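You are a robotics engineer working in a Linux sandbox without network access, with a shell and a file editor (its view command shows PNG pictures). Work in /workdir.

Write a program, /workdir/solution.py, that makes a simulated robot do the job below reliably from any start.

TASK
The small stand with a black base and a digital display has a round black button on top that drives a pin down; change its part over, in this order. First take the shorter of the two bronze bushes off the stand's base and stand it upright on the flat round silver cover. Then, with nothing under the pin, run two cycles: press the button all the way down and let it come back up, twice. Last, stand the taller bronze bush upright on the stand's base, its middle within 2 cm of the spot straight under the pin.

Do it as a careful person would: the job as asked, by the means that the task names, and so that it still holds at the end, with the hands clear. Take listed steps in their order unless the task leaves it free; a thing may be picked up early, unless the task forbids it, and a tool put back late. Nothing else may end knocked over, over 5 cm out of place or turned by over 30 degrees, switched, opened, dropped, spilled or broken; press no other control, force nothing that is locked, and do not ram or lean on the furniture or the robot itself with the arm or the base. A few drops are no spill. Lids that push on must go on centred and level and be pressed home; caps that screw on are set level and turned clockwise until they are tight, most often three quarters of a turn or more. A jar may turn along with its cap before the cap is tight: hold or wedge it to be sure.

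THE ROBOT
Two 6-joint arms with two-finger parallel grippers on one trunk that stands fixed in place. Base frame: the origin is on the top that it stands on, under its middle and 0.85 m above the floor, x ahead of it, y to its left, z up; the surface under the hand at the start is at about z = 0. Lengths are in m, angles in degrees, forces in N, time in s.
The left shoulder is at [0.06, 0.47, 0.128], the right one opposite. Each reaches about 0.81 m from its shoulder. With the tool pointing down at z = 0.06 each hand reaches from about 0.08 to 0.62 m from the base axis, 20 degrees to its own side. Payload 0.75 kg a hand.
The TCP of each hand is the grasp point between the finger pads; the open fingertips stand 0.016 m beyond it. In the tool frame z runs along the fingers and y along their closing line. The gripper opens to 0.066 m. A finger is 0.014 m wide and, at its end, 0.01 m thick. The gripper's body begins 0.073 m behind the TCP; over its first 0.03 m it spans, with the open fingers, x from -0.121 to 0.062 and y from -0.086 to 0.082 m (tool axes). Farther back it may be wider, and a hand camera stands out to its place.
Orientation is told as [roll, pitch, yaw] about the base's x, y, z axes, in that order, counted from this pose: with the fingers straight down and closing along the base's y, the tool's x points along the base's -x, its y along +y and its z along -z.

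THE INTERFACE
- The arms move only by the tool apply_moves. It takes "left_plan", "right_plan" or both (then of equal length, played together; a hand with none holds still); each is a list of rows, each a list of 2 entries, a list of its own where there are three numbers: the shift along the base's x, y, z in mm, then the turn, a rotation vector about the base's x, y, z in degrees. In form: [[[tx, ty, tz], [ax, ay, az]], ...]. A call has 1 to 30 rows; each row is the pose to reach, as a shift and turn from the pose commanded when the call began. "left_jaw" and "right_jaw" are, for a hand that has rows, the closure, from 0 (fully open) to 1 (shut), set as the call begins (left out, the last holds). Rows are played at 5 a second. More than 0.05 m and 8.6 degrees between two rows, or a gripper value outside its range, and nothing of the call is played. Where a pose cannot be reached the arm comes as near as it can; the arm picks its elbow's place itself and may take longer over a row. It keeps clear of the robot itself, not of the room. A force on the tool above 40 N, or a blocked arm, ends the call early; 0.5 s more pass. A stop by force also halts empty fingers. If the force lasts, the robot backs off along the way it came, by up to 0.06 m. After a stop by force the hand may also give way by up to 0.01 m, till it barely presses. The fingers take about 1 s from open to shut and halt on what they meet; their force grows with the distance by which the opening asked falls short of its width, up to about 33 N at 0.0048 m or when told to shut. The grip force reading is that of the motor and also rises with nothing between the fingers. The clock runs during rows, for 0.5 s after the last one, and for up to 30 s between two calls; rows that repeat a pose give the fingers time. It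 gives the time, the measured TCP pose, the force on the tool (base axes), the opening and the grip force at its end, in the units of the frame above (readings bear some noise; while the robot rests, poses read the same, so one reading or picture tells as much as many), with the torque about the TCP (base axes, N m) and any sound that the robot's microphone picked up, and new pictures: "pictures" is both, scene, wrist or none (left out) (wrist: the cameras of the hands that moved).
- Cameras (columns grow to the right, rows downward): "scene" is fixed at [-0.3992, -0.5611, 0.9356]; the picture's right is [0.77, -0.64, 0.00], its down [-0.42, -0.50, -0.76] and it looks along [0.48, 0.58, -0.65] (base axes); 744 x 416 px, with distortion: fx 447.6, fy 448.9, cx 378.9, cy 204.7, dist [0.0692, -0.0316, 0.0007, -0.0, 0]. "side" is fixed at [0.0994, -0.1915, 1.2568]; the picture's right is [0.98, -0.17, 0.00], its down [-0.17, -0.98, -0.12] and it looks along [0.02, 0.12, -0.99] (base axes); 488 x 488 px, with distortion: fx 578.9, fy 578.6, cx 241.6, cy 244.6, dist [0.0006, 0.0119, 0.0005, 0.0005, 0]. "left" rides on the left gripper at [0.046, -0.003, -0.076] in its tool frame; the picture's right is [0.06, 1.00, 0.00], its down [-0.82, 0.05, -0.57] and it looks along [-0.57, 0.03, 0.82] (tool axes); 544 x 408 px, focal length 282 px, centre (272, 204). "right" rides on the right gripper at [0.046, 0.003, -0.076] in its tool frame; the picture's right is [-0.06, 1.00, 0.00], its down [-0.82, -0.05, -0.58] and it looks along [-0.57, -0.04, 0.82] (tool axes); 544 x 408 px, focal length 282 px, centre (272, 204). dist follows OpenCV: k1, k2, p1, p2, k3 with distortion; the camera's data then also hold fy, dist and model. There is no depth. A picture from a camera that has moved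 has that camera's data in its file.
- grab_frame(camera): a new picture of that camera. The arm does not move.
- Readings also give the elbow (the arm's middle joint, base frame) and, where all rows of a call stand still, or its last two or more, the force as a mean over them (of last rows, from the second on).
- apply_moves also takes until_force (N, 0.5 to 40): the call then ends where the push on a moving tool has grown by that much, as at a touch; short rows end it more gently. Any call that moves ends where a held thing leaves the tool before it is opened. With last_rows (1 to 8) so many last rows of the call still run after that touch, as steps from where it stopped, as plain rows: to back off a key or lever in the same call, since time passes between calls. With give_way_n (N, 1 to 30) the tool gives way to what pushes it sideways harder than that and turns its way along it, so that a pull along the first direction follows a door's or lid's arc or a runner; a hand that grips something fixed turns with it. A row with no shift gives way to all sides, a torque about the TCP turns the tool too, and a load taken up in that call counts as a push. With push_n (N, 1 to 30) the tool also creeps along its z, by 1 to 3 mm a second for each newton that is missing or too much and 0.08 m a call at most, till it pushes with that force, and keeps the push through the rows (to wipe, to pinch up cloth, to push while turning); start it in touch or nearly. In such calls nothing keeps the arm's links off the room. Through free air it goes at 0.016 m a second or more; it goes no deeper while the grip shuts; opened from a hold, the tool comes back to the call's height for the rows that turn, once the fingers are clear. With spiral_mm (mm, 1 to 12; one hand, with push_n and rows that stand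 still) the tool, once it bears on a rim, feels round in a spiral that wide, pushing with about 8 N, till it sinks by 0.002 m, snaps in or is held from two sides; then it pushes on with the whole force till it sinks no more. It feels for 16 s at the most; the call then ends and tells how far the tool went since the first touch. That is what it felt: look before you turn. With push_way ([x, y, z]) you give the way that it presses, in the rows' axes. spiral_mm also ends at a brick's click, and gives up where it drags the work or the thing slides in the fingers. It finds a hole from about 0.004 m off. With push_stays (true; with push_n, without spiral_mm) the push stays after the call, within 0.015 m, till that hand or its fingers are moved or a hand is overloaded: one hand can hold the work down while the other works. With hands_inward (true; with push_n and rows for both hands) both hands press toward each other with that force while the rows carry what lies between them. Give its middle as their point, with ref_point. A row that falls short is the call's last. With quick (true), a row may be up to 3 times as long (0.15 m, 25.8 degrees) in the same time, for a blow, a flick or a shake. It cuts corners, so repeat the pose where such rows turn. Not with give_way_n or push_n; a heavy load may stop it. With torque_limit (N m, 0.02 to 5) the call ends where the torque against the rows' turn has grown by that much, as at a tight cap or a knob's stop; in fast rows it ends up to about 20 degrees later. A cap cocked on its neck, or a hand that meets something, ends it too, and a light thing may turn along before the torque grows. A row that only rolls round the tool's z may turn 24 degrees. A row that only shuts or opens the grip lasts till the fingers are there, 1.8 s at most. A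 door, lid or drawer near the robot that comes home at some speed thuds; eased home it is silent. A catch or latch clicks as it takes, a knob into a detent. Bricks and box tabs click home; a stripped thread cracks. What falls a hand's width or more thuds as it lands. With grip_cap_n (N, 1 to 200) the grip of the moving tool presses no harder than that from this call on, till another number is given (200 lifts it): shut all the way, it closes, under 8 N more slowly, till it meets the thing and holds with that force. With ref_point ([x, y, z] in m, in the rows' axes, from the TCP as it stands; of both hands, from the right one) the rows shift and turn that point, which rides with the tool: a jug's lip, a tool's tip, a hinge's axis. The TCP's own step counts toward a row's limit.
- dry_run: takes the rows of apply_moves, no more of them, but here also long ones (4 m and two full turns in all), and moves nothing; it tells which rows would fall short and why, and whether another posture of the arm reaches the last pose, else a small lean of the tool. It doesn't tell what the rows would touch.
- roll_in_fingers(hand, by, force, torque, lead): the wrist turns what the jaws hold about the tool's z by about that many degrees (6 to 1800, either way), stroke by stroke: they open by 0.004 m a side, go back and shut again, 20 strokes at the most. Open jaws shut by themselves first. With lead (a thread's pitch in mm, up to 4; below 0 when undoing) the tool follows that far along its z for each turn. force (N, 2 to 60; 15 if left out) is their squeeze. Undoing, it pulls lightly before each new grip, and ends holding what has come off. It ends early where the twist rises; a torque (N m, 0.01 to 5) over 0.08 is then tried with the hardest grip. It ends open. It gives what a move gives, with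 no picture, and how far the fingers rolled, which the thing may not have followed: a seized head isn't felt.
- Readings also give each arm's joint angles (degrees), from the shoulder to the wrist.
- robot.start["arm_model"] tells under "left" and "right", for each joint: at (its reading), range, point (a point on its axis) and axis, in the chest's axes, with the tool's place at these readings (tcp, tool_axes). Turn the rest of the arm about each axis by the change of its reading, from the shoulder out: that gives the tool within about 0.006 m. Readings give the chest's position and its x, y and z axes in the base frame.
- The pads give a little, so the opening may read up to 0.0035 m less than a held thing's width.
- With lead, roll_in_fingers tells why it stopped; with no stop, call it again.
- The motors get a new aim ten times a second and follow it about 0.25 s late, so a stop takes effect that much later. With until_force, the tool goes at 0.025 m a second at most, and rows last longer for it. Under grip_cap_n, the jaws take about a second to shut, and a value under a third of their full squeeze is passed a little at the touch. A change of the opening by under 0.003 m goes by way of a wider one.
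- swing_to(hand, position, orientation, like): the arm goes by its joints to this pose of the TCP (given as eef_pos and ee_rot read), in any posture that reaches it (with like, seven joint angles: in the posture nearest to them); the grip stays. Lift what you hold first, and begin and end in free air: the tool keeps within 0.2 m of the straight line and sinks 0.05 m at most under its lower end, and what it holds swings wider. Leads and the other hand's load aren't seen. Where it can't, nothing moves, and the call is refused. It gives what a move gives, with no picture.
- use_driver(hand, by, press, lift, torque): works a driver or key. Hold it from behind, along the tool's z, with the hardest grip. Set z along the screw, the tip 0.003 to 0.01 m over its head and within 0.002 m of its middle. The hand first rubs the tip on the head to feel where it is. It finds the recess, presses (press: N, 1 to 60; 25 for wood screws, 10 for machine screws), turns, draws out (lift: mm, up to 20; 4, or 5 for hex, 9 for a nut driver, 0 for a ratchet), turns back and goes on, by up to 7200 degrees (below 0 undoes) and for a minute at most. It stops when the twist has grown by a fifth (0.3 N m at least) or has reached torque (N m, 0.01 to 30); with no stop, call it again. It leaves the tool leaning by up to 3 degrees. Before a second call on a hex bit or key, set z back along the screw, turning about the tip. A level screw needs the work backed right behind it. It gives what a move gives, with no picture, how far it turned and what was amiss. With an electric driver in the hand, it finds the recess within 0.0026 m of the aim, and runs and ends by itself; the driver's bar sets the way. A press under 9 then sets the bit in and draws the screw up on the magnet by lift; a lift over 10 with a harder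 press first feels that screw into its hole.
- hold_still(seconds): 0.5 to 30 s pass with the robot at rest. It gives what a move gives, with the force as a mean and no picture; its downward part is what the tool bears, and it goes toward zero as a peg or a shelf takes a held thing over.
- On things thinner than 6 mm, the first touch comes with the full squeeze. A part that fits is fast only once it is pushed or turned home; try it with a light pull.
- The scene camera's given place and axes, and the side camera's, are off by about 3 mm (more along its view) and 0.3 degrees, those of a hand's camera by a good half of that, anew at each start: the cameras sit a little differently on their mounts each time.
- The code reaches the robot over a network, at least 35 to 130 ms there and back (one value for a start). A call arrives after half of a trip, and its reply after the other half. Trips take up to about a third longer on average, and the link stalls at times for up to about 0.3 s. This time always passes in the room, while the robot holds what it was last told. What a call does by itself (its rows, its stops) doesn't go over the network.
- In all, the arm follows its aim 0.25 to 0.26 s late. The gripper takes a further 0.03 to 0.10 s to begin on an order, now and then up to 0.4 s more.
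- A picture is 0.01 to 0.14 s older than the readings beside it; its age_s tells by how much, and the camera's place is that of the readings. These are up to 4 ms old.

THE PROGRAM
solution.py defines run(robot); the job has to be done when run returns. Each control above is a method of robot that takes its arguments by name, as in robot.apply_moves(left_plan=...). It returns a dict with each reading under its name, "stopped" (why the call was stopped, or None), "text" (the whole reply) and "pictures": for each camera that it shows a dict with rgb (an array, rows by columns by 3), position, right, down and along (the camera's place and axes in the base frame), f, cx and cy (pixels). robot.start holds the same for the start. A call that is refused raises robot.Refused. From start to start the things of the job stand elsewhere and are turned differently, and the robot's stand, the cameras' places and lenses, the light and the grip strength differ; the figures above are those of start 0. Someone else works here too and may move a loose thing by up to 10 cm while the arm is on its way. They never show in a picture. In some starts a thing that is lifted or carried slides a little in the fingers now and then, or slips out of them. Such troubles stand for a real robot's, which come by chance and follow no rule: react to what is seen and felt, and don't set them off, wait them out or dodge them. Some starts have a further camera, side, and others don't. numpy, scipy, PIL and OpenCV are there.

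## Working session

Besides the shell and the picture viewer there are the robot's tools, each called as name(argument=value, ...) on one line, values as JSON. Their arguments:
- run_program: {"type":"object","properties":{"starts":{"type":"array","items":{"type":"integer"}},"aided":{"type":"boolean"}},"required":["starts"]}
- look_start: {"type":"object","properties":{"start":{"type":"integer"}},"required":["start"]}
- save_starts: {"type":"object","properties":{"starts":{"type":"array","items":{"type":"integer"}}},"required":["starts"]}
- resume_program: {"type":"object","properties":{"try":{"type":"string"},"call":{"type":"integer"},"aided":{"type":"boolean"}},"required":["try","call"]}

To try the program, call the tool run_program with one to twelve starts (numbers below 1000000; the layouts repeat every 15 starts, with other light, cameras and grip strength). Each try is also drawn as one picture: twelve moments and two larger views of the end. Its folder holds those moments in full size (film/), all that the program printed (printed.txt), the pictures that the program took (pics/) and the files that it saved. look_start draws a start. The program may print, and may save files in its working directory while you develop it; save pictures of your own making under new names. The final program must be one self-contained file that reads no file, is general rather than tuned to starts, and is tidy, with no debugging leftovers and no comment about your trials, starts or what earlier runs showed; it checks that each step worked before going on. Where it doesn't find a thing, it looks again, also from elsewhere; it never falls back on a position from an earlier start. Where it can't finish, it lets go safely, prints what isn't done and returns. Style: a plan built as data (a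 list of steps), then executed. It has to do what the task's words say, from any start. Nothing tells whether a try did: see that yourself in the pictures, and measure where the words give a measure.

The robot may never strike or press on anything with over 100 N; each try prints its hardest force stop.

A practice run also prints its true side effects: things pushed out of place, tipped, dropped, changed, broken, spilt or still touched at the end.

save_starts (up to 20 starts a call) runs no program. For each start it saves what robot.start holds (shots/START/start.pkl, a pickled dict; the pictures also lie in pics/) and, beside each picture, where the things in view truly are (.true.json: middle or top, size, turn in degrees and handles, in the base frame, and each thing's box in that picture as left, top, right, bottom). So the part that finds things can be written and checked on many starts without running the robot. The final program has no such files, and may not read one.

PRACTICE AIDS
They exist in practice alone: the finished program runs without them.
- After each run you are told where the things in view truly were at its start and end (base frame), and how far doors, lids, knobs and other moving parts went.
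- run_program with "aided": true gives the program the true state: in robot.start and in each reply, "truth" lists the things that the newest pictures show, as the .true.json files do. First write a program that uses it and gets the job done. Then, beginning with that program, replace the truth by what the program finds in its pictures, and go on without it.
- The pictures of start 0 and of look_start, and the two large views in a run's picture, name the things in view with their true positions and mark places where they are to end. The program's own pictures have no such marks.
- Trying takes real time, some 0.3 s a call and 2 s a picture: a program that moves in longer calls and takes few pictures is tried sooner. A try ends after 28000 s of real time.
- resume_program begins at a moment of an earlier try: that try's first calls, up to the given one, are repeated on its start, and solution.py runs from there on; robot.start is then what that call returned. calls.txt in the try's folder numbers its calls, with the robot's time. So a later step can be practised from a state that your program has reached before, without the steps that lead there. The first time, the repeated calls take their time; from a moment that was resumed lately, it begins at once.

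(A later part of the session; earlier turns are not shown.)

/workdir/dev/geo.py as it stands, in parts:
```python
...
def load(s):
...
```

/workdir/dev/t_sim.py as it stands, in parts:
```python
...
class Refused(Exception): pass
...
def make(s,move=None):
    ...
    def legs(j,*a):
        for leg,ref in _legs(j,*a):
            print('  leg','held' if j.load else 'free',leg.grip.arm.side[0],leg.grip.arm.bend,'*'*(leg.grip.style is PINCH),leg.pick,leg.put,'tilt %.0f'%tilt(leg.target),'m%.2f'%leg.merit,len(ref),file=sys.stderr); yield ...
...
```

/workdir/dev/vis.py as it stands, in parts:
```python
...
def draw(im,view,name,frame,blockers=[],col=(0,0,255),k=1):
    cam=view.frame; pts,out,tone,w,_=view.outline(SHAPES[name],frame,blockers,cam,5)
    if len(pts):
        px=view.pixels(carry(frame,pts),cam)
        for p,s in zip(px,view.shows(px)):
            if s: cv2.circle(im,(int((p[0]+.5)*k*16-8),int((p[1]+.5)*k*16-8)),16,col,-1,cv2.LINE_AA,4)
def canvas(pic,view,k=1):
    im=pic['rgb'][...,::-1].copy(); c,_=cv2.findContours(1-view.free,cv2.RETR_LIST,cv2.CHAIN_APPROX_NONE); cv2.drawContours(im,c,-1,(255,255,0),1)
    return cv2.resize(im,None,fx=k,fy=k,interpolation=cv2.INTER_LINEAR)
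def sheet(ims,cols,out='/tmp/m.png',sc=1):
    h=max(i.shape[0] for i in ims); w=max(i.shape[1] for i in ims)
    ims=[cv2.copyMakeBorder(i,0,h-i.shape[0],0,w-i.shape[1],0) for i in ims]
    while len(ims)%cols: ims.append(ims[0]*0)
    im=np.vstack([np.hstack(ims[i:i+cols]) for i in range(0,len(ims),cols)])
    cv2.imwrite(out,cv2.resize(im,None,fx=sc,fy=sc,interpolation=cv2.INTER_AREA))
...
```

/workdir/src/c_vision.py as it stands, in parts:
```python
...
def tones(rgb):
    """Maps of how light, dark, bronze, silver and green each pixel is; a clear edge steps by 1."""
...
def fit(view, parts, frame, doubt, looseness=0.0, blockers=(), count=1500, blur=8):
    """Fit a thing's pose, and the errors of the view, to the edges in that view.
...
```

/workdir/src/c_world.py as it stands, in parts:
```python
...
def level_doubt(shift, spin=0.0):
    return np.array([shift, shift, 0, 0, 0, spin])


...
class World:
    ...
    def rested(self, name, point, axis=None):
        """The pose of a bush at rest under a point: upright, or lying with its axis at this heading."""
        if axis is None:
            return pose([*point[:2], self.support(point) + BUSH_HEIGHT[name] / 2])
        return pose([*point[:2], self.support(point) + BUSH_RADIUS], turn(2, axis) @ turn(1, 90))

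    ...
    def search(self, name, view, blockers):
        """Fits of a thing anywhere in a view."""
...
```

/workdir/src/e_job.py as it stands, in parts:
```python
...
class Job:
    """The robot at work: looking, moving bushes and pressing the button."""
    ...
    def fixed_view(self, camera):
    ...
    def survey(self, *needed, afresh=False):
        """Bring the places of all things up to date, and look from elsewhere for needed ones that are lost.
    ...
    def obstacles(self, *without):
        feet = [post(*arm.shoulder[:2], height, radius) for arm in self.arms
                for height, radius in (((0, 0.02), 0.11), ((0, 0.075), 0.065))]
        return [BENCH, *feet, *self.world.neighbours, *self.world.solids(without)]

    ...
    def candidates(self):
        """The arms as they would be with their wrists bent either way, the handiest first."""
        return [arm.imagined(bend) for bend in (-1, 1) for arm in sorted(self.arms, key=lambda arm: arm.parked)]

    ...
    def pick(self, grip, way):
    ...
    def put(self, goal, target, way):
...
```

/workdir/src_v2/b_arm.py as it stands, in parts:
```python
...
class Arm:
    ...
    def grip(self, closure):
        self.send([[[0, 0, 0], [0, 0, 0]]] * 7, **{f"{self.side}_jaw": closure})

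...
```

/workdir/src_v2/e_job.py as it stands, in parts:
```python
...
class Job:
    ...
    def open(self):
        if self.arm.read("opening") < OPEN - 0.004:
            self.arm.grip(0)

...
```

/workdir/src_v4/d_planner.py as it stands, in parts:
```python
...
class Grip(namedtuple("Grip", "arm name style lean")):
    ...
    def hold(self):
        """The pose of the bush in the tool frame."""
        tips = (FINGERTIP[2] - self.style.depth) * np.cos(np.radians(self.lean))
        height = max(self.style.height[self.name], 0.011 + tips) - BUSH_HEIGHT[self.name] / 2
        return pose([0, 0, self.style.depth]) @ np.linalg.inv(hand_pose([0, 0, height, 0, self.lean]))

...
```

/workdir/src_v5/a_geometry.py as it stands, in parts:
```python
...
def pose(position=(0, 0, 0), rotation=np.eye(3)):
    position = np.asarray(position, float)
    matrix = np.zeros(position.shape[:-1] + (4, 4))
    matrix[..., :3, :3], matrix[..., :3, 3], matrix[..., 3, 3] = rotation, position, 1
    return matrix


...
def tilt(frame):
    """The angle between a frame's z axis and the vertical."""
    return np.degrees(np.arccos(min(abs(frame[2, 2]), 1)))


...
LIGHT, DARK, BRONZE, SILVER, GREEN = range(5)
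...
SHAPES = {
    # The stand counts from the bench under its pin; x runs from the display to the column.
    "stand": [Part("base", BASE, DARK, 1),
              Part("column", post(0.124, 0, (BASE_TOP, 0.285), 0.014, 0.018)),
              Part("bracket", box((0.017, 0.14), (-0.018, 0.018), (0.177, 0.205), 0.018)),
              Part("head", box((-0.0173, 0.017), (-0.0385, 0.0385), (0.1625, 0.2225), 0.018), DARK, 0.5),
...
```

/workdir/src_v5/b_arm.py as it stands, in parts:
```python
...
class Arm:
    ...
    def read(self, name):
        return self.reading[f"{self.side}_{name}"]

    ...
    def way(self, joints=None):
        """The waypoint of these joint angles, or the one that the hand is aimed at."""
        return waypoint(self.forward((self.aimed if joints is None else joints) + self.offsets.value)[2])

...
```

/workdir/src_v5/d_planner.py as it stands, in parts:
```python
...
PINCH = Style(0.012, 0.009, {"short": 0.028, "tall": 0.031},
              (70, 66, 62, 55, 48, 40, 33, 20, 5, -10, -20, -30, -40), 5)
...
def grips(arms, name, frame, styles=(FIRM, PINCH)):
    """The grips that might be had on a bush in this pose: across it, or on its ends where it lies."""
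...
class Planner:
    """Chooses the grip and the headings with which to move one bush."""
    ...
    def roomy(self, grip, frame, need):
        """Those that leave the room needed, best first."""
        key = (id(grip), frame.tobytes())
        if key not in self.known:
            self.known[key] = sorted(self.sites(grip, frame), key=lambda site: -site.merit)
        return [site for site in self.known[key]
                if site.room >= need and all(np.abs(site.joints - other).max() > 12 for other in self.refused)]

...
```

```bash
cd /workdir; export OMP_NUM_THREADS=1; python3 dev/ov.py 027_start202 1 1.6 1; cp /tmp/m.png /tmp/m1.png; python3 dev/ov.py 027_start214 2 1.1 9 10; cp /tmp/m.png /tmp/m2.png; grep -n "PICK\|INSPECT\|RECOVER\|places\|travel\|may_go\|dry\|label" runs/027_start214/log.txt | cut -c1-260 | tail -50; cat dev/vis.py dev/geo.py
```

```text
11:   places {'stand': array([ 0.329, -0.113,  0.   ]), 'cover': array([ 0.16 , -0.204,  0.   ]), 'short': array([ 0.326, -0.114,  0.061]), 'tall': array([ 0.089, -0.073,  0.025])} lost set()
15: may_go True
16: travel True [ 89.3  10.  115.4 121.3 -69.2 -60.7] F [-0.9, -12.5, 1.3] t=18.6
17:PICK short right r0.79 [ 0.326 -0.114  0.066  0.    63.   ]
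53:   places {'stand': array([ 0.329, -0.113,  0.   ]), 'cover': array([ 0.16 , -0.204,  0.   ]), 'tall': array([ 0.089, -0.073,  0.025])} lost set()
54: may_go True
56:RECOVER <run_path>.Trouble: the right hand was stopped in row 1 (right hand): the held thing left the tool; the commanded pose is now the measured one
67:   places {'stand': array([ 0.329, -0.113,  0.   ]), 'cover': array([ 0.16 , -0.204,  0.   ]), 'tall': array([ 0.089, -0.073,  0.025]), 'short': array([ 0.4  , -0.198,  0.019])} lost set()
68:INSPECT short
69: may_go True
70: travel True [101.1 -28.4 112.3 105.8 -83.1 -98.2] F [-0.9, -0.1, -6.4] t=56.2
74: may_go True
75: travel True [ 34.2   2.  129.2  11.9  26.6 -20.5] F [-9.9, -6.8, 2.3] t=78.4
102:RECOVER <run_path>.Trouble: the shorter bush is not where it was
125:   places {'stand': array([ 0.329, -0.113,  0.   ]), 'cover': array([ 0.16 , -0.204,  0.   ]), 'tall': array([ 0.089, -0.073,  0.025]), 'short': array([ 0.218, -0.058,  0.019])} lost set()
126:INSPECT short
128: may_go True
129: travel True [ 86.   13.8 111.6 -29.7  51.8  89.3] F [-0.7, 1.5, 4.6] t=110.4
134:   label 1.0
136:RECOVER <run_path>.Trouble: there is no way to take the shorter bush
149:   places {'stand': array([ 0.329, -0.113,  0.   ]), 'cover': array([ 0.16 , -0.204,  0.   ]), 'tall': array([ 0.089, -0.073,  0.025]), 'short': array([ 0.214, -0.061,  0.019])} lost set()
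151: may_go True
152: travel True [ 64.1   8.1  95.7   8.2  68.8 139.5] F [5.9, 15.3, 1.9] t=145.1
153:PICK short right* r0.15 [  0.213  -0.057   0.028 -77.84  -10.   ]
176:RECOVER <run_path>.Trouble: there is no room to take the shorter bush this way
185:   places {'stand': array([ 0.329, -0.113,  0.   ]), 'cover': array([ 0.16 , -0.204,  0.   ]), 'tall': array([ 0.089, -0.073,  0.025]), 'short': array([ 0.216, -0.058,  0.019])} lost set()
186:INSPECT short
188: may_go True
189: travel True [ 86.5  13.7 110.6 -29.7  52.4  89.7] F [-0.8, 13.1, -1.7] t=180.9
195:RECOVER <run_path>.Trouble: there is no way to take the shorter bush
207:   places {'stand': array([ 0.329, -0.113,  0.   ]), 'cover': array([ 0.16 , -0.204,  0.   ]), 'tall': array([ 0.089, -0.073,  0.025]), 'short': array([ 0.213, -0.062,  0.019])} lost set()
209: may_go True
210: travel True [ 64.3   7.8  95.9   7.9  68.5 139.7] F [6.7, 15.3, 2.7] t=212.6
211:PICK short right* r0.23 [  0.212  -0.059   0.028 -77.425 -10.   ]
235:RECOVER <run_path>.Trouble: there is no room to take the shorter bush this way
244:   places {'stand': array([ 0.329, -0.113,  0.   ]), 'cover': array([ 0.16 , -0.204,  0.   ]), 'tall': array([ 0.089, -0.073,  0.025]), 'short': array([ 0.214, -0.06 ,  0.019])} lost set()
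245:INSPECT short
247: may_go True
248: travel True [ 86.2  13.5 111.1 -29.1  52.1  89.9] F [-0.1, 14.7, -1.8] t=249.0
256:RECOVER <run_path>.Trouble: there is no way to take the shorter bush
269:   places {'stand': array([ 0.329, -0.113,  0.   ]), 'cover': array([ 0.16 , -0.204,  0.   ]), 'tall': array([ 0.089, -0.073,  0.025]), 'short': array([ 0.213, -0.065,  0.019])} lost set()
271: may_go True
272: travel True [ 63.8   7.8  96.    8.2  68.5 137.1] F [6.0, 15.0, 3.4] t=280.8
273:PICK short right* r0.30 [  0.212  -0.061   0.028 -75.818 -10.   ]
297:RECOVER <run_path>.Trouble: there is no room to take the shorter bush this way
300: may_go True
301: travel True [  0.2 -35.1  79.5  -0.2 100.5  -0.1] F [-0.5, 2.0, -8.9] t=320.6
import sys,pickle,types,time,glob,os; sys.path.insert(0,'dev')
exec(''.join(open(f'src/{f}.py').read() for f in('a_geometry','b_arm','c_vision','c_world','d_planner','e_job')))
from geo import load
np.set_printoptions(suppress=True,linewidth=200,precision=3)
_st=load(0)[0]
def arms_for(read,st=None):
    rb=types.SimpleNamespace(start=st or _st); A=[Arm(rb,x) for x in('right','left')]
    for a in A: a.reading=read
    return A
def draw(im,view,name,frame,blockers=[],col=(0,0,255),k=1):
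    cam=view.frame; pts,out,tone,w,_=view.outline(SHAPES[name],frame,blockers,cam,5)
    if len(pts):
        px=view.pixels(carry(frame,pts),cam)
        for p,s in zip(px,view.shows(px)):
            if s: cv2.circle(im,(int((p[0]+.5)*k*16-8),int((p[1]+.5)*k*16-8)),16,col,-1,cv2.LINE_AA,4)
def canvas(pic,view,k=1):
    im=pic['rgb'][...,::-1].copy(); c,_=cv2.findContours(1-view.free,cv2.RETR_LIST,cv2.CHAIN_APPROX_NONE); cv2.drawContours(im,c,-1,(255,255,0),1)
    return cv2.resize(im,None,fx=k,fy=k,interpolation=cv2.INTER_LINEAR)
def sheet(ims,cols,out='/tmp/m.png',sc=1):
    h=max(i.shape[0] for i in ims); w=max(i.shape[1] for i in ims)
    ims=[cv2.copyMakeBorder(i,0,h-i.shape[0],0,w-i.shape[1],0) for i in ims]
    while len(ims)%cols: ims.append(ims[0]*0)
    im=np.vstack([np.hstack(ims[i:i+cols]) for i in range(0,len(ims),cols)])
    cv2.imwrite(out,cv2.resize(im,None,fx=sc,fy=sc,interpolation=cv2.INTER_AREA))
def step_of(E): return np.r_[E[:3,3]*1000,Rotation.from_matrix(E[:3,:3]).as_rotvec(degrees=True)]
import numpy as np, cv2, pickle, json
def proj(p,X):
    X=np.atleast_2d(np.asarray(X,float))-np.asarray(p['position'])
    R=np.array([p['right'],p['down'],p['along']])
    c=X@R.T
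    x=c[:,0]/c[:,2]; y=c[:,1]/c[:,2]
    if 'dist' in p:
        k1,k2,p1,p2,k3=p['dist']; r2=x*x+y*y
        g=1+k1*r2+k2*r2**2+k3*r2**3
        x,y=x*g+2*p1*x*y+p2*(r2+2*x*x), y*g+p1*(r2+2*y*y)+2*p2*x*y
    return np.stack([p['f']*x+p['cx'],p.get('fy',p['f'])*y+p['cy']],1)
def load(s):
    st=pickle.load(open(f'/workdir/shots/{s}/start.pkl','rb'))
    T={}
    for cam in st['pictures']:
        for x in json.load(open(f'/workdir/shots/{s}/pics/000_{cam}.true.json'))['things']:
            n=x['name']
            if n=='bronze bush': n='tall' if x['size'][2]>.04 else 'short'
            T[n]=x
    return st,T
```

View /tmp/m1.png

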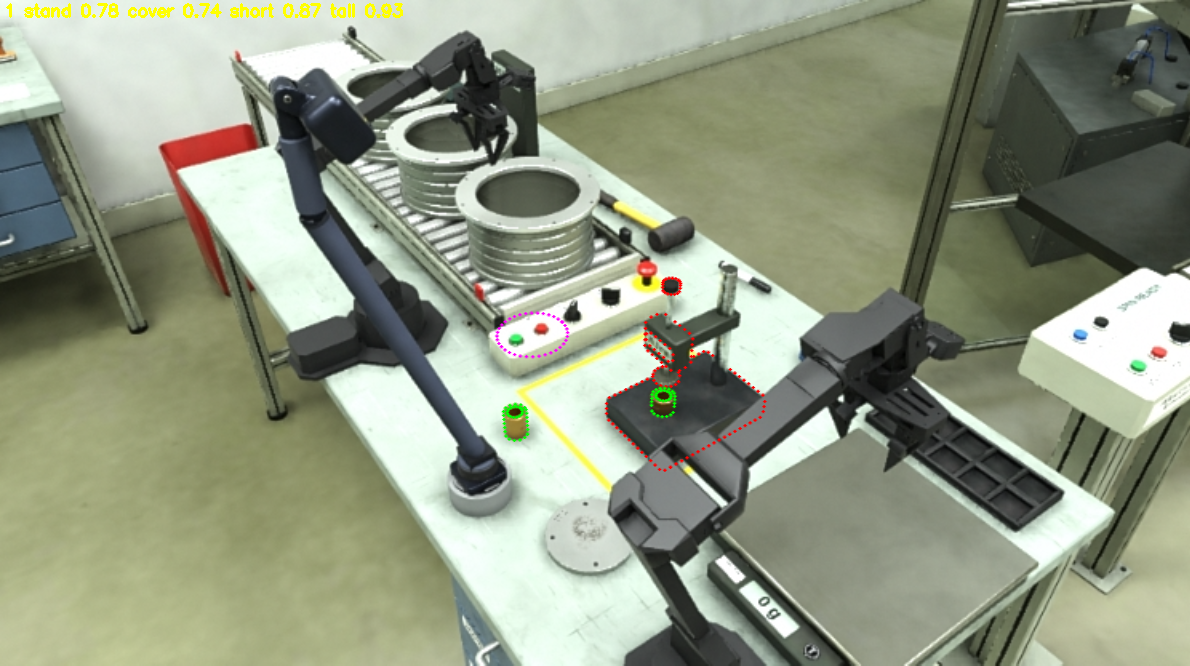

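View /tmp/m2.png

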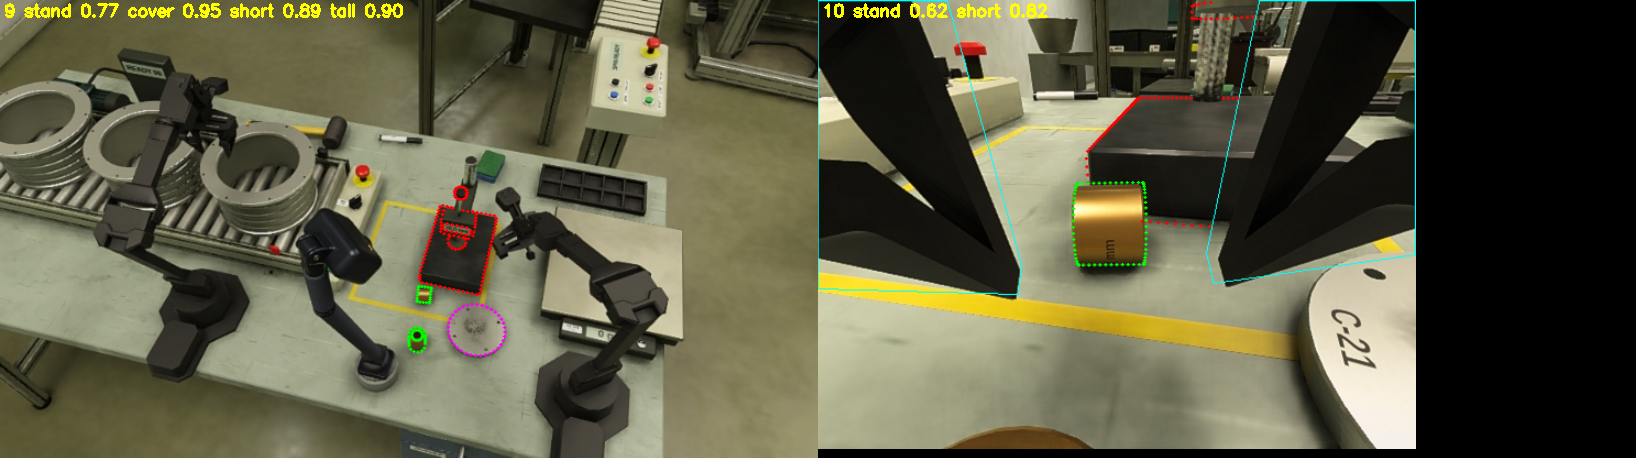

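```bash
cd /workdir; cat dev/t_fall.py; echo -----; cat dev/t_sim.py; echo -----; cat dev/t_survey.py; ls shots | wc -l; ls shots | tr '\n' ' '
```

```text
# offline: a bush lies somewhere near its way with a random label side; usage: t_fall.py short|tall range [v]
exec(open('dev/t_sim.py').read().replace("if __name__=='__main__' and len(sys.argv)>1:","if 0:"))
import io,contextlib
what=sys.argv[1]; TR={}
def look(j,*names,arrived=False):
    W=j.world
    if what in names and what in W.unread:
        true=W.places[what]@TR['rel']; eye=carry(j.arm.pose(),np.array([[.046,0,-.076]]))[0]
        e=carry(np.linalg.inv(true),eye[None])[0]; d=unit(e-[BUSH_RADIUS,0,0])
        if abs(bearing(e))<40 and abs(d[2])<.78:
            W.unread.discard(what); LOG.append('READ%+d'%TR['rel'][2,2])
            if TR['rel'][2,2]<0: W.places[what]=W.places[what]@END_FOR_END; TR['rel']=END_FOR_END@TR['rel']
        elif sys._getframe(1).f_code.co_name=='inspect': LOG.append('LOOK')
Job.look=look
_sd=Job.set_down
def sd(j,target,h,l):
    true=hand_pose(holding_way(target,j.load.hold,h,l))@j.load.hold@TR['rel']; TR['rel']=np.linalg.inv(target)@true; _sd(j,target,h,l)
Job.set_down=sd
_sj=Arm.set_jaws
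def sj(a,o):
    j=TR['j']
    if o==0 and what in j.world.places: TR['true']=j.world.places[what]@TR['rel']
    _sj(a,o)
Arm.set_jaws=sj
_L=Load
def Load(name,grip,hold):
    TR['rel']=np.linalg.inv(hand_pose(TR['j'].aim)@hold)@TR['true']; return _L(name,grip,hold)
n=0
for seed in eval(sys.argv[2]):
    rng=np.random.default_rng(seed); s=seed%15; j=TR['j']=make(s); W=j.world
    if what=='tall': W.places['short']=W.rested('short',W.places['cover'][:3,3]); j.placed={'short'}; j.goals={'short':'cover'}
    A=W.places[what][:3,3]; B=W.places['cover' if what=='short' else 'stand'][:3,3]
    while True:
        p=A+rng.random()*(B-A)+np.r_[rng.normal(size=2)*.05,0]; F=W.rested(what,p,rng.uniform(0,360))
        P=carry(F,np.vstack([BUSH_RADIUS*turn(2,np.arange(0,360,20))[...,0]+[0,0,z*BUSH_HEIGHT[what]/2] for z in(-1,0,1)]))
        if min(x.distance(P).min() for x in j.obstacles(what)[1:])>-1e-4 and p[0]>-.03: break
    W.places[what]=F; W.unread.add(what); TR['rel']=pose(rotation=turn(0,180*rng.integers(2))@turn(2,rng.uniform(0,360)))
    LOG.clear(); ROOM.clear(); t=time.process_time(); step=PLAN[3 if what=='tall' else 0]; buf=io.StringIO()
    with contextlib.redirect_stdout(buf): ok=j.attempt(step.action,*step.arguments,troubles=4)
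    up=ok and (W.places[what]@TR['rel'])[2,2]>0; n+=up
    txt=' '.join(l.replace('PICK','').replace(what+' ','').replace('lean','').replace('PUT ','>').replace('None ','').replace('0.','.') for l in LOG if l[:2] in('PI','PU','RE','LO'))
    print(seed,s,'OK' if up else 'INV' if ok else 'FAIL','%.0fs'%(time.process_time()-t),(F[:3,3]*1000).round(),round(bearing(F[:3,2])),'min %.2f'%min(ROOM,default=0),'picks',sum(l[:2]=='PI' for l in LOG),'looks',LOG.count('LOOK'),'swings',sum(l[:2]=='sw' for l in LOG),txt if len(sys.argv)>3 or not up else '',set(buf.getvalue().replace('Trouble: ','').split('\n')[:-1]) or '',flush=True)
print(n)
-----
# offline kinematic run of the whole plan with true places
exec(open('dev/vis.py').read())
ring=[.325,.225,.325,.325,.425,.325,.425,.475,.425,.225,.375,.325,.425,.325,.225]
class Refused(Exception): pass
def setread(a,q,opening=None):
    r=dict(a.reading); P=a.forward(q)[2]
    r[a.side+'_joint angles']=np.insert(q*a.mirror,2,0); r[a.side+'_eef_pos']=P[:3,3]
    r[a.side+'_ee_rot']=Rotation.from_matrix(P[:3,:3]@a.FINGERS_DOWN).as_euler('xyz',degrees=True)
    if opening is not None: r[a.side+'_opening']=opening
    r['stopped']=None; a.reading=r
LOG=[]
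def send(a,rows,**o):
    op=None
    if a.side+'_jaw' in o: op=max(OPEN*(1-o[a.side+'_jaw']),.039)
    setread(a,a.aimed,op)
Arm.send=send
def swing(a,ps):
    q=ps[0]*a.mirror*1.; setread(a,q); a.bend=int(np.sign(q[4])); a.aimed=q; LOG.append('swing %s%+d'%(a.side[0],a.bend))
Arm.swing=swing
Arm.lower=lambda a,way,f:(a.go(way),0)[1]
Job.survey=lambda j,*n,**k:None
Job.look=lambda j,*a,**k:None
Job.measure_load=lambda j,v:0
Job.picture=lambda j,c:None
Job.read_display=lambda j:np.arange(5.)
Job.hand_view=lambda j:None
def wrapf(name,f):
    old=getattr(Job,name)
    def g(j,*a): LOG.append(f(j,*a)); return old(j,*a)
    setattr(Job,name,g)
ROOM=[]
def _r(x): ROOM.append(float(x)); return x
wrapf('pick',lambda j,g,w:'PICK%s %s %s lean%d h%d r%.2f'%('*'*(g.style is PINCH),g.name,g.arm.side[0],w[4],w[3],_r(g.room(w,j.obstacles(g.name)))))
wrapf('put',lambda j,g,t,w:'PUT %s %s h%d r%.2f'%(g,t[:2,3].round(2) if g!='stand' else '',w[3],_r(j.load.grip.room(w,j.obstacles()))))
wrapf('press',lambda j,l:'PRESS %s h%d'%(j.arm.side[0],l[0][3]))
def make(s,move=None):
    st,T=load(s)
    rb=types.SimpleNamespace(start=st,Refused=Refused,dry_run=lambda **k:{'text':''},hold_still=lambda **k:0)
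    j=Job(rb); W=j.world; W.lost=set()
    W.places['stand']=pose([*T['gauge table']['top'][:2],0]); W.places['cover']=pose([*T['bearing cover']['centre'][:2],0])
    for n in('short','tall'): W.places[n]=pose(T[n]['centre'])
    x,y=W.places['stand'][:2,3]; edge=max(ring[s%15]-.238-.036,y+.078)
    W.neighbours=[g.moved(pose((.208,ring[s%15]-.238,0))) for g in GEAR]+[box((x - 0.15, 1), (-1, y - 0.2), (0, 0.062))]
    return j
def play(j):
    LOG.clear(); ROOM.clear(); t=time.process_time(); ok=True
    for step in PLAN:
        if not j.attempt(step.action,*step.arguments,troubles=2): ok=False; break
    return ok,time.process_time()-t
if __name__=='__main__' and len(sys.argv)>1:
  for s in eval(sys.argv[1]):
    ok,t=play(make(s)); print(s,ok,'%.1fs'%t,' | '.join(l for l in LOG if l[:2] not in('sw','PR')),flush=True)
if os.environ.get('DBG'):
    _legs=Job.legs
    def legs(j,*a):
        for leg,ref in _legs(j,*a):
            print('  leg','held' if j.load else 'free',leg.grip.arm.side[0],leg.grip.arm.bend,'*'*(leg.grip.style is PINCH),leg.pick,leg.put,'tilt %.0f'%tilt(leg.target),'m%.2f'%leg.merit,len(ref),file=sys.stderr); yield leg,ref
    Job.legs=legs
-----
exec(open('dev/vis.py').read())
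cams=sys.argv[1].split(','); ring=[.325,.225,.325,.325,.425,.325,.425,.475,.425,.225,.375,.325,.425,.325,.225]
for s in eval(sys.argv[2]):
    st,T=load(s); st['pictures']={c:st['pictures'][c] for c in cams}; t=time.time()
    rb=types.SimpleNamespace(start=st,grab_frame=lambda camera:st); j=Job(rb); j.survey(); t1=time.time()-t; P=dict(j.world.places); L=set(j.world.lost); j.survey(); t2=time.time()-t-t1
    tr=dict(stand=T['gauge table']['top'],cover=T['bearing cover']['centre'],short=T['short']['centre'],tall=T['tall']['centre'])
    n=j.world.neighbours[0]
    print('%2d'%s,*['%s %3.0f %3.0f |'%(k[:2],*((P[k][:2,3]-tr[k][:2])*1000)) if k in P else k+' LOST |' for k in tr],'yaw %.1f'%step_of(P['stand'])[5],'edge %3.0f'%((n.frame[1,3]-n.half[1]-(ring[s%15]-.238-.036))*1000),j.world.lost-L or '',[k for k in P if apart(P[k],j.world.places[k])>.001] or '','%.1f %.1f'%(t1,t2))
40
0 1 10 11 12 13 14 15 16 17 18 19 2 20 21 22 23 24 25 26 27 28 29 3 30 31 32 33 34 35 36 37 38 39 4 5 6 7 8 9 
```

save_starts(starts=[202,300,301,302,303,304,305,306,307,308,309,310,311,312,313,314,315,316,317,318])

```text
shots/202: start.pkl, pics/000_scene.true.json, pics/000_right.true.json, pics/000_left.true.json, pics/000_side.true.json
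shots/300: start.pkl, pics/000_scene.true.json, pics/000_right.true.json, pics/000_left.true.json, pics/000_side.true.json
shots/301: start.pkl, pics/000_scene.true.json, pics/000_right.true.json, pics/000_left.true.json, pics/000_side.true.json
shots/302: start.pkl, pics/000_scene.true.json, pics/000_right.true.json, pics/000_left.true.json, pics/000_side.true.json
shots/303: start.pkl, pics/000_scene.true.json, pics/000_right.true.json, pics/000_left.true.json, pics/000_side.true.json
shots/304: start.pkl, pics/000_scene.true.json, pics/000_right.true.json, pics/000_left.true.json, pics/000_side.true.json
shots/305: start.pkl, pics/000_scene.true.json, pics/000_right.true.json, pics/000_left.true.json, pics/000_side.true.json
shots/306: start.pkl, pics/000_scene.true.json, pics/000_right.true.json, pics/000_left.true.json, pics/000_side.true.json
shots/307: start.pkl, pics/000_scene.true.json, pics/000_right.true.json, pics/000_left.true.json, pics/000_side.true.json
shots/308: start.pkl, pics/000_scene.true.json, pics/000_right.true.json, pics/000_left.true.json, pics/000_side.true.json
shots/309: start.pkl, pics/000_scene.true.json, pics/000_right.true.json, pics/000_left.true.json, pics/000_side.true.json
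shots/310: start.pkl, pics/000_scene.true.json, pics/000_right.true.json, pics/000_left.true.json, pics/000_side.true.json
shots/311: start.pkl, pics/000_scene.true.json, pics/000_right.true.json, pics/000_left.true.json, pics/000_side.true.json
shots/312: start.pkl, pics/000_scene.true.json, pics/000_right.true.json, pics/000_left.true.json, pics/000_side.true.json
shots/313: start.pkl, pics/000_scene.true.json, pics/000_right.true.json, pics/000_left.true.json, pics/000_side.true.json
shots/314: start.pkl, pics/000_scene.true.json, pics/000_right.true.json, pics/000_left.true.json, pics/000_side.true.json
shots/315: start.pkl, pics/000_scene.true.json, pics/000_right.true.json, pics/000_left.true.json, pics/000_side.true.json
shots/316: start.pkl, pics/000_scene.true.json, pics/000_right.true.json, pics/000_left.true.json, pics/000_side.true.json
shots/317: start.pkl, pics/000_scene.true.json, pics/000_right.true.json, pics/000_left.true.json, pics/000_side.true.json
shots/318: start.pkl, pics/000_scene.true.json, pics/000_right.true.json, pics/000_left.true.json, pics/000_side.true.json
```

save_starts(starts=[319,320,321,322,323,324,325,326,327,328,329,330,331,332,333,334,335,336,337,338])

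```text
shots/319: start.pkl, pics/000_scene.true.json, pics/000_right.true.json, pics/000_left.true.json, pics/000_side.true.json
shots/320: start.pkl, pics/000_scene.true.json, pics/000_right.true.json, pics/000_left.true.json, pics/000_side.true.json
shots/321: start.pkl, pics/000_scene.true.json, pics/000_right.true.json, pics/000_left.true.json, pics/000_side.true.json
shots/322: start.pkl, pics/000_scene.true.json, pics/000_right.true.json, pics/000_left.true.json, pics/000_side.true.json
shots/323: start.pkl, pics/000_scene.true.json, pics/000_right.true.json, pics/000_left.true.json, pics/000_side.true.json
shots/324: start.pkl, pics/000_scene.true.json, pics/000_right.true.json, pics/000_left.true.json, pics/000_side.true.json
shots/325: start.pkl, pics/000_scene.true.json, pics/000_right.true.json, pics/000_left.true.json, pics/000_side.true.json
shots/326: start.pkl, pics/000_scene.true.json, pics/000_right.true.json, pics/000_left.true.json, pics/000_side.true.json
shots/327: start.pkl, pics/000_scene.true.json, pics/000_right.true.json, pics/000_left.true.json, pics/000_side.true.json
shots/328: start.pkl, pics/000_scene.true.json, pics/000_right.true.json, pics/000_left.true.json, pics/000_side.true.json
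shots/329: start.pkl, pics/000_scene.true.json, pics/000_right.true.json, pics/000_left.true.json, pics/000_side.true.json
shots/330: start.pkl, pics/000_scene.true.json, pics/000_right.true.json, pics/000_left.true.json, pics/000_side.true.json
shots/331: start.pkl, pics/000_scene.true.json, pics/000_right.true.json, pics/000_left.true.json, pics/000_side.true.json
shots/332: start.pkl, pics/000_scene.true.json, pics/000_right.true.json, pics/000_left.true.json, pics/000_side.true.json
shots/333: start.pkl, pics/000_scene.true.json, pics/000_right.true.json, pics/000_left.true.json, pics/000_side.true.json
shots/334: start.pkl, pics/000_scene.true.json, pics/000_right.true.json, pics/000_left.true.json, pics/000_side.true.json
shots/335: start.pkl, pics/000_scene.true.json, pics/000_right.true.json, pics/000_left.true.json, pics/000_side.true.json
shots/336: start.pkl, pics/000_scene.true.json, pics/000_right.true.json, pics/000_left.true.json, pics/000_side.true.json
shots/337: start.pkl, pics/000_scene.true.json, pics/000_right.true.json, pics/000_left.true.json, pics/000_side.true.json
shots/338: start.pkl, pics/000_scene.true.json, pics/000_right.true.json, pics/000_left.true.json, pics/000_side.true.json
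```

save_starts(starts=[339,340,341,342,343,344,345,346,347,348,349,350,351,352,353,354,355,356,357,358])

```text
shots/339: start.pkl, pics/000_scene.true.json, pics/000_right.true.json, pics/000_left.true.json, pics/000_side.true.json
shots/340: start.pkl, pics/000_scene.true.json, pics/000_right.true.json, pics/000_left.true.json, pics/000_side.true.json
shots/341: start.pkl, pics/000_scene.true.json, pics/000_right.true.json, pics/000_left.true.json, pics/000_side.true.json
shots/342: start.pkl, pics/000_scene.true.json, pics/000_right.true.json, pics/000_left.true.json, pics/000_side.true.json
shots/343: start.pkl, pics/000_scene.true.json, pics/000_right.true.json, pics/000_left.true.json, pics/000_side.true.json
shots/344: start.pkl, pics/000_scene.true.json, pics/000_right.true.json, pics/000_left.true.json, pics/000_side.true.json
shots/345: start.pkl, pics/000_scene.true.json, pics/000_right.true.json, pics/000_left.true.json, pics/000_side.true.json
shots/346: start.pkl, pics/000_scene.true.json, pics/000_right.true.json, pics/000_left.true.json, pics/000_side.true.json
shots/347: start.pkl, pics/000_scene.true.json, pics/000_right.true.json, pics/000_left.true.json, pics/000_side.true.json
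shots/348: start.pkl, pics/000_scene.true.json, pics/000_right.true.json, pics/000_left.true.json, pics/000_side.true.json
shots/349: start.pkl, pics/000_scene.true.json, pics/000_right.true.json, pics/000_left.true.json, pics/000_side.true.json
shots/350: start.pkl, pics/000_scene.true.json, pics/000_right.true.json, pics/000_left.true.json, pics/000_side.true.json
shots/351: start.pkl, pics/000_scene.true.json, pics/000_right.true.json, pics/000_left.true.json, pics/000_side.true.json
shots/352: start.pkl, pics/000_scene.true.json, pics/000_right.true.json, pics/000_left.true.json, pics/000_side.true.json
shots/353: start.pkl, pics/000_scene.true.json, pics/000_right.true.json, pics/000_left.true.json, pics/000_side.true.json
shots/354: start.pkl, pics/000_scene.true.json, pics/000_right.true.json, pics/000_left.true.json, pics/000_side.true.json
shots/355: start.pkl, pics/000_scene.true.json, pics/000_right.true.json, pics/000_left.true.json, pics/000_side.true.json
shots/356: start.pkl, pics/000_scene.true.json, pics/000_right.true.json, pics/000_left.true.json, pics/000_side.true.json
shots/357: start.pkl, pics/000_scene.true.json, pics/000_right.true.json, pics/000_left.true.json, pics/000_side.true.json
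shots/358: start.pkl, pics/000_scene.true.json, pics/000_right.true.json, pics/000_left.true.json, pics/000_side.true.json
```

```bash
cd /workdir; export OMP_NUM_THREADS=1; cat > dev/t_surv2.py <<'EOF'
exec(open('dev/vis.py').read())
cams=sys.argv[1].split(','); ring=[.325,.225,.325,.325,.425,.325,.425,.475,.425,.225,.375,.325,.425,.325,.225]
bad=0; worst=0; t0=time.time(); S=eval(sys.argv[2])
for s in S:
    st,T=load(s); 
    if not all(c in st['pictures'] for c in cams): print(s,'has',list(st['pictures'])); continue
    st['pictures']={c:st['pictures'][c] for c in cams}
    rb=types.SimpleNamespace(start=st,grab_frame=lambda camera:st); j=Job(rb); j.survey(); P=dict(j.world.places)
    tr=dict(stand=T['gauge table']['top'],cover=T['bearing cover']['centre'],short=T['short']['centre'],tall=T['tall']['centre'])
    E={k:np.linalg.norm(P[k][:2,3]-tr[k][:2])*1000 if k in P else -1 for k in tr}
    n=j.world.neighbours[0] if j.world.neighbours else None
    edge=(n.frame[1,3]-n.half[1]-(ring[s%15]-.238-.036))*1000 if n else 0
    if any(e<0 or e>14 for e in E.values()) or edge>14: bad+=1; print(s,s%15,{k:round(e) for k,e in E.items() if e<0 or e>14},'edge %.0f'%edge,flush=True)
print('flagged',bad,'of',len(S),'%.1fs each'%((time.time()-t0)/len(S)))
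EOF
python3 dev/t_surv2.py scene "[202,*range(300,359)]" > /tmp/a.txt & python3 dev/t_surv2.py scene,side "[202,*range(300,359)]" > /tmp/b.txt; wait; cat /tmp/a.txt; echo; cat /tmp/b.txt
```

```text
202 7 {'cover': 592} edge -4
313 13 {'cover': 469} edge -2
flagged 2 of 60 3.4s each

313 13 {'cover': 469} edge -2
flagged 1 of 60 6.5s each
```

```bash
cd /workdir; export OMP_NUM_THREADS=1; cat > dev/t_cov3.py <<'EOF'
exec(open('dev/vis.py').read())
ims=[]
for s,cam in [(202,'scene'),(313,'scene'),(313,'side')]:
    st,T=load(s); rb=types.SimpleNamespace(start=st,grab_frame=lambda camera:st); j=Job(rb); v=j.fixed_view(cam)
    true=pose([*T['bearing cover']['centre'][:2],0]); f=fit(v,SHAPES['cover'],true,level_doubt(.004),0,[],200,3)
    g=j.world.search('cover',v,[])[0]
    print(s,cam,'true',f.score,f.seen,'found',g.score,g.seen,g.frame[:3,3])
    im=canvas(st['pictures'][cam],v); draw(im,v,'cover',g.frame); 
    si=np.uint8(np.clip(v.tones[SILVER]*25+128,0,255))
    ims+=[im,cv2.cvtColor(si,cv2.COLOR_GRAY2BGR)]
sheet(ims,2)
EOF
python3 dev/t_cov3.py
```

```text
202 scene true 0.6174399 1.0 found 0.7669609 1.0 [0.459 0.29  0.   ]
313 scene true 0.6962956 1.0 found 0.7257185 1.0 [0.299 0.295 0.   ]
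313 side true 0.94844526 1.0 found 0.9485347 1.0 [ 0.109 -0.128  0.   ]
```

View /tmp/m.png

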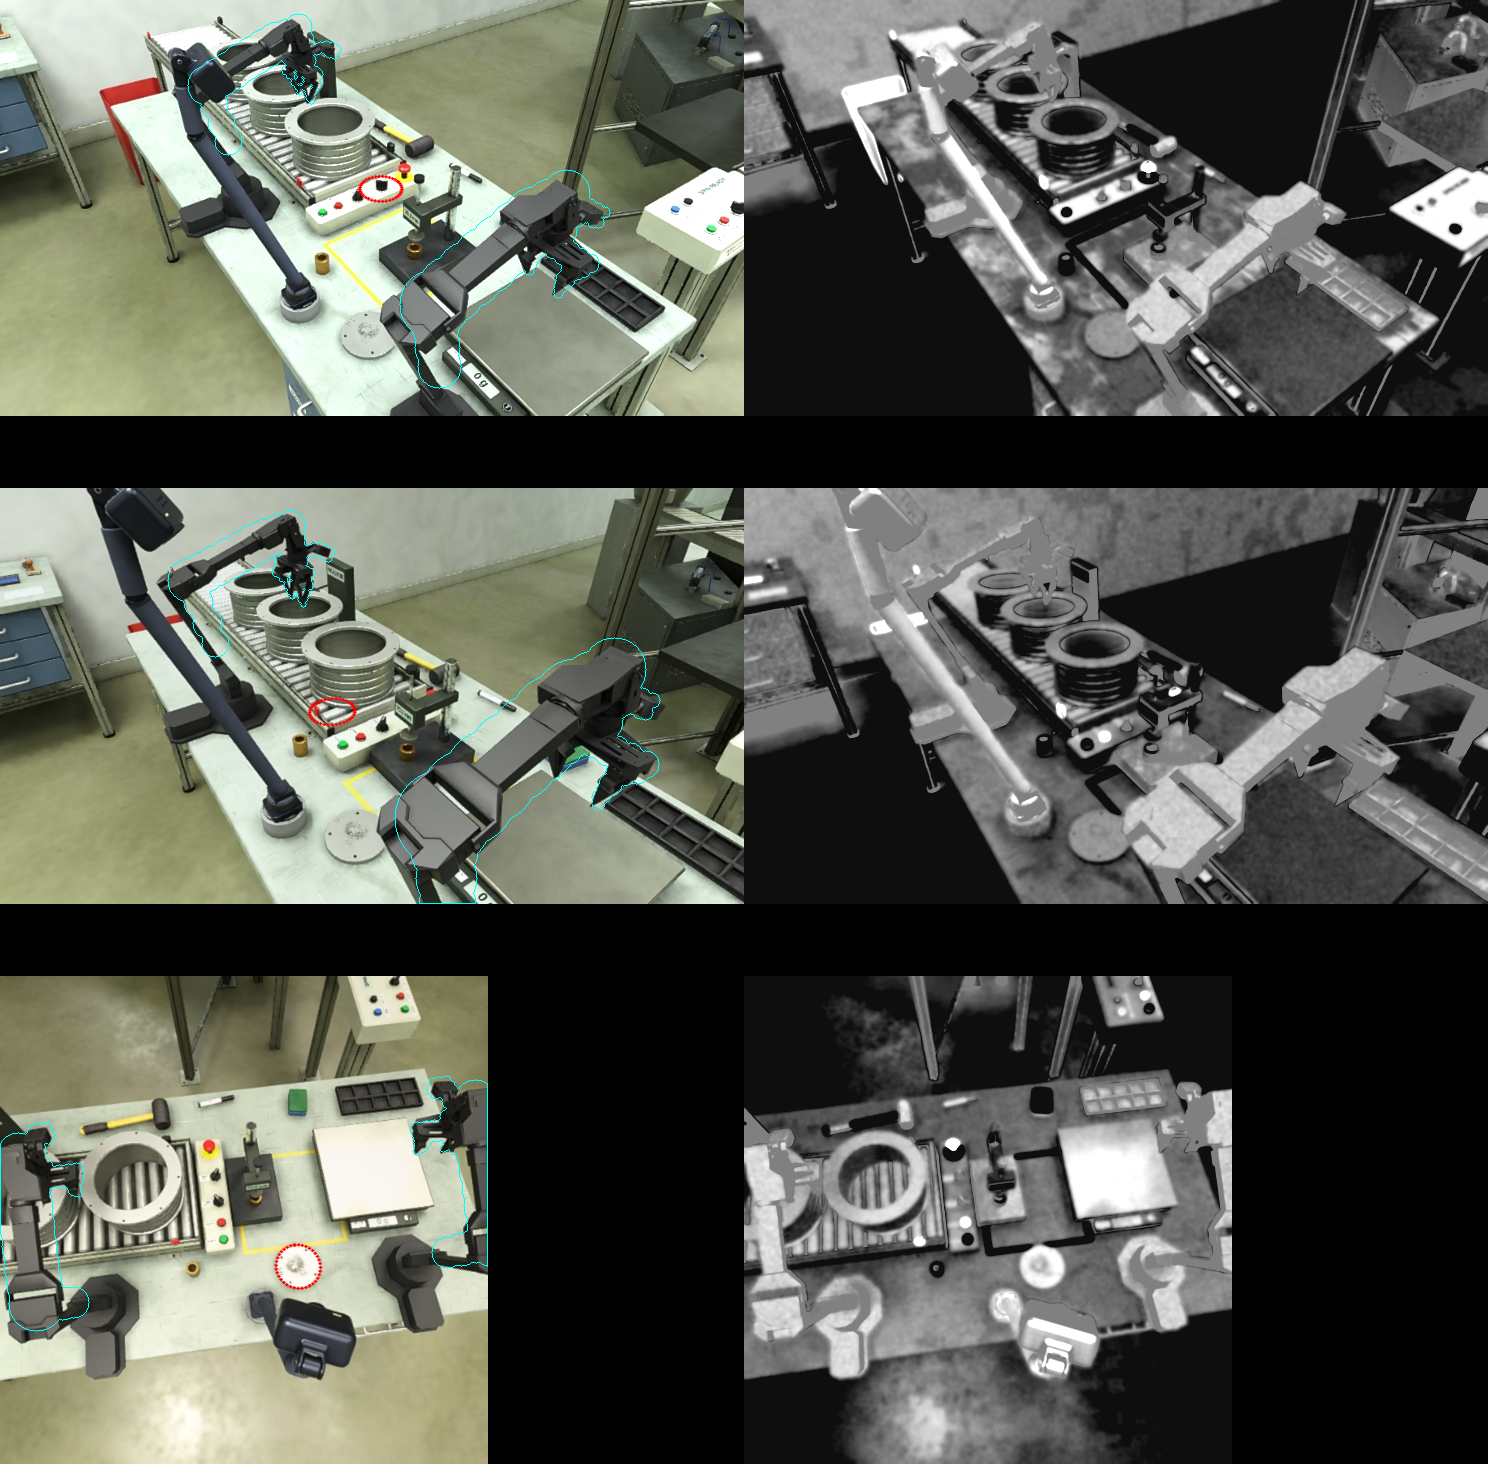

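```bash
cd /workdir; export OMP_NUM_THREADS=1; cat > dev/t_214.py <<'EOF'
exec(open('dev/t_sim.py').read().replace("if __name__=='__main__' and len(sys.argv)>1:","if 0:"))
j=make(4); W=j.world
W.places['stand']=pose([.329,-.113,0]); W.places['cover']=pose([.16,-.204,0]); W.places['tall']=pose([.089,-.073,.025])
for ax in (12,192,102,-78):
  W.places['short']=here=W.rested('short',np.array([.214,-.061]),ax)
  arms=j.candidates(); P=Planner(j.obstacles('short'),[])
  print('axis',ax)
  R=[]
  for g in grips(arms,'short',here):
    S=P.roomy(g,here,0.0)
    if S: R.append((S[0].room,g.arm.side[0],g.arm.bend,'*'*(g.style is PINCH),g.lean,'ends' if abs(g.hold[1,2])>.5 else 'across%+d'%np.sign(g.hold[0,2]),S[0].way[3:].round()))
  for r in sorted(R,key=lambda r:-r[0])[:10]: print('  %.2f'%r[0],*r[1:])
  print('  legs',[(l.grip.arm.side[0],l.grip.style is PINCH,l.pick[3:].round(),l.put.round(2),round(tilt(l.target))) for l,_ in j.legs('short','cover')][:4])
EOF
python3 dev/t_214.py; sed -n 150,178p runs/027_start214/log.txt | cut -c1-200
```

```text
axis 12
  legs [('r', False, array([12., 10.]), array([  0.2 ,  -0.08,   0.03, 135.  ,  10.  ]), 90), ('r', False, array([-168.,   10.]), array([ 0.2 , -0.08,  0.03,  0.  , 10.  ]), 90), ('r', False, array([-168.,   10.]), array([ 0.2 , -0.08,  0.03, 45.  , 10.  ]), 90), ('r', False, array([-168.,   10.]), array([   0.16,   -0.08,    0.03, -135.  ,   10.  ]), 90)]
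axis 192
  legs [('r', False, array([-168.,  -27.]), array([ 0.16, -0.21,  0.03, 30.  , 63.  ]), 0), ('r', False, array([-168.,  -27.]), array([ 0.15, -0.21,  0.03, 20.  , 63.  ]), 0), ('r', False, array([-168.,  -27.]), array([ 0.16, -0.21,  0.03, 40.  , 63.  ]), 0), ('r', False, array([-168.,  -27.]), array([ 0.15, -0.2 ,  0.03, 10.  , 63.  ]), 0)]
axis 102
  legs [('r', False, array([12., 30.]), array([ 0.2 , -0.08,  0.02, 45.  , 30.  ]), 90), ('r', False, array([12., 10.]), array([ 0.2 , -0.08,  0.03, 90.  , 10.  ]), 90), ('r', False, array([12., 10.]), array([  0.2 ,  -0.08,   0.03, 135.  ,  10.  ]), 90), ('r', False, array([-168.,   10.]), array([  0.16,  -0.08,   0.03, 135.  ,  10.  ]), 90)]
axis -78
  legs [('r', False, array([-168.,   10.]), array([ 0.2 , -0.08,  0.03, 45.  , 10.  ]), 90), ('r', False, array([-168.,   10.]), array([ 0.2 , -0.08,  0.03, 90.  , 10.  ]), 90), ('r', False, array([12., 30.]), array([  0.2 ,  -0.08,   0.02, -45.  ,  30.  ]), 90), ('r', False, array([12., 10.]), array([  0.16,  -0.08,   0.03, 135.  ,  10.  ]), 90)]
 grip r 0.066 -> 0.0657
 may_go True
 travel True [ 64.1   8.1  95.7   8.2  68.8 139.5] F [5.9, 15.3, 1.9] t=145.1
PICK short right* r0.15 [  0.213  -0.057   0.028 -77.84  -10.   ]
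LOOK ('short',) {'arrived': True}
pic 12 right t=-1.0
   fit stand  W sc 0.85 seen 0.17 at [ 0.329 -0.113  0.   ] d [0. 0. 0.] tilt 0 step 0.8 ERR [-3.9  1.7  0. ]
   fit short  W sc 0.88 seen 1.00 at [ 0.215 -0.06   0.019] d [1.7 1.  0. ] tilt 90 step 0.4 ERR [-5.6 -1.6  0.5]
   offsets [ 1.1  1.   0.2 -1.5 -1.1  1.5]
 grip r 0.051000000000000004 -> 0.0502
 go r [  0.217  -0.066   0.087 -76.357 -10.   ] miss [-1.9 -0.4 -2.8] F [2.3, 3.2, 6.9] t=151.2
LOOK ('short',) {'arrived': False}
pic 13 right t=-1.0
   fit short  W sc 0.88 seen 1.00 at [ 0.216 -0.06   0.019] d [ 0.3 -0.1  0. ] tilt 90 step 0.3 ERR [-5.3 -1.8  0.5]
   offsets [ 1.1  0.9  0.1 -1.4 -1.1  1.4]
 go r [  0.215  -0.065   0.076 -76.295 -10.085] miss [0.  0.4 0.3] F [2.1, 3.5, 6.2] t=152.7
 go r [  0.215  -0.063   0.067 -76.383 -10.063] miss [-2.  -0.2  0.4] F [1.2, 3.5, 6.1] t=153.7
 go r [  0.215  -0.061   0.057 -76.471 -10.042] miss [ 2.2  0.  -0.6] F [1.6, 1.7, 5.5] t=154.8
 go r [  0.215  -0.06    0.048 -76.558 -10.021] miss [-0.2  0.4 -0.5] F [0.1, 0.6, 3.8] t=155.8
 go r [  0.215  -0.058   0.038 -76.646 -10.   ] miss [ 1.3 -0.5  0.9] F [2.0, 2.9, 5.7] t=156.7
LOOK ('short',) {'arrived': False}
pic 14 right t=-1.0
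   fit short  W sc 0.75 seen 1.00 at [ 0.216 -0.058  0.019] d [0.3 1.5 0. ] tilt 90 step 0.9 ERR [-5.  -0.3  0.5]
   fit short  W sc 0.72 seen 1.00 at [ 0.217 -0.057  0.019] d [0.8 2.6 0. ] tilt 90 step 0.8 ERR [-4.5  0.8  0.5]
   fit short  W sc 0.80 seen 1.00 at [ 0.216 -0.058  0.019] d [0.1 1.9 0. ] tilt 90 step 0.9 ERR [-5.2  0.1  0.5]
   offsets [ 1.1  0.5  0.2 -1.4 -1.   1.4]
RECOVER <run_path>.Trouble: there is no room to take the shorter bush this way
 grip r 0.062200000000000005 -> 0.0627
 go r [  0.217  -0.059   0.112 -76.921  -9.978] miss [ 1.4 -1.6 -0.1] F [0.1, -2.3, -8.6] t=165.0
```

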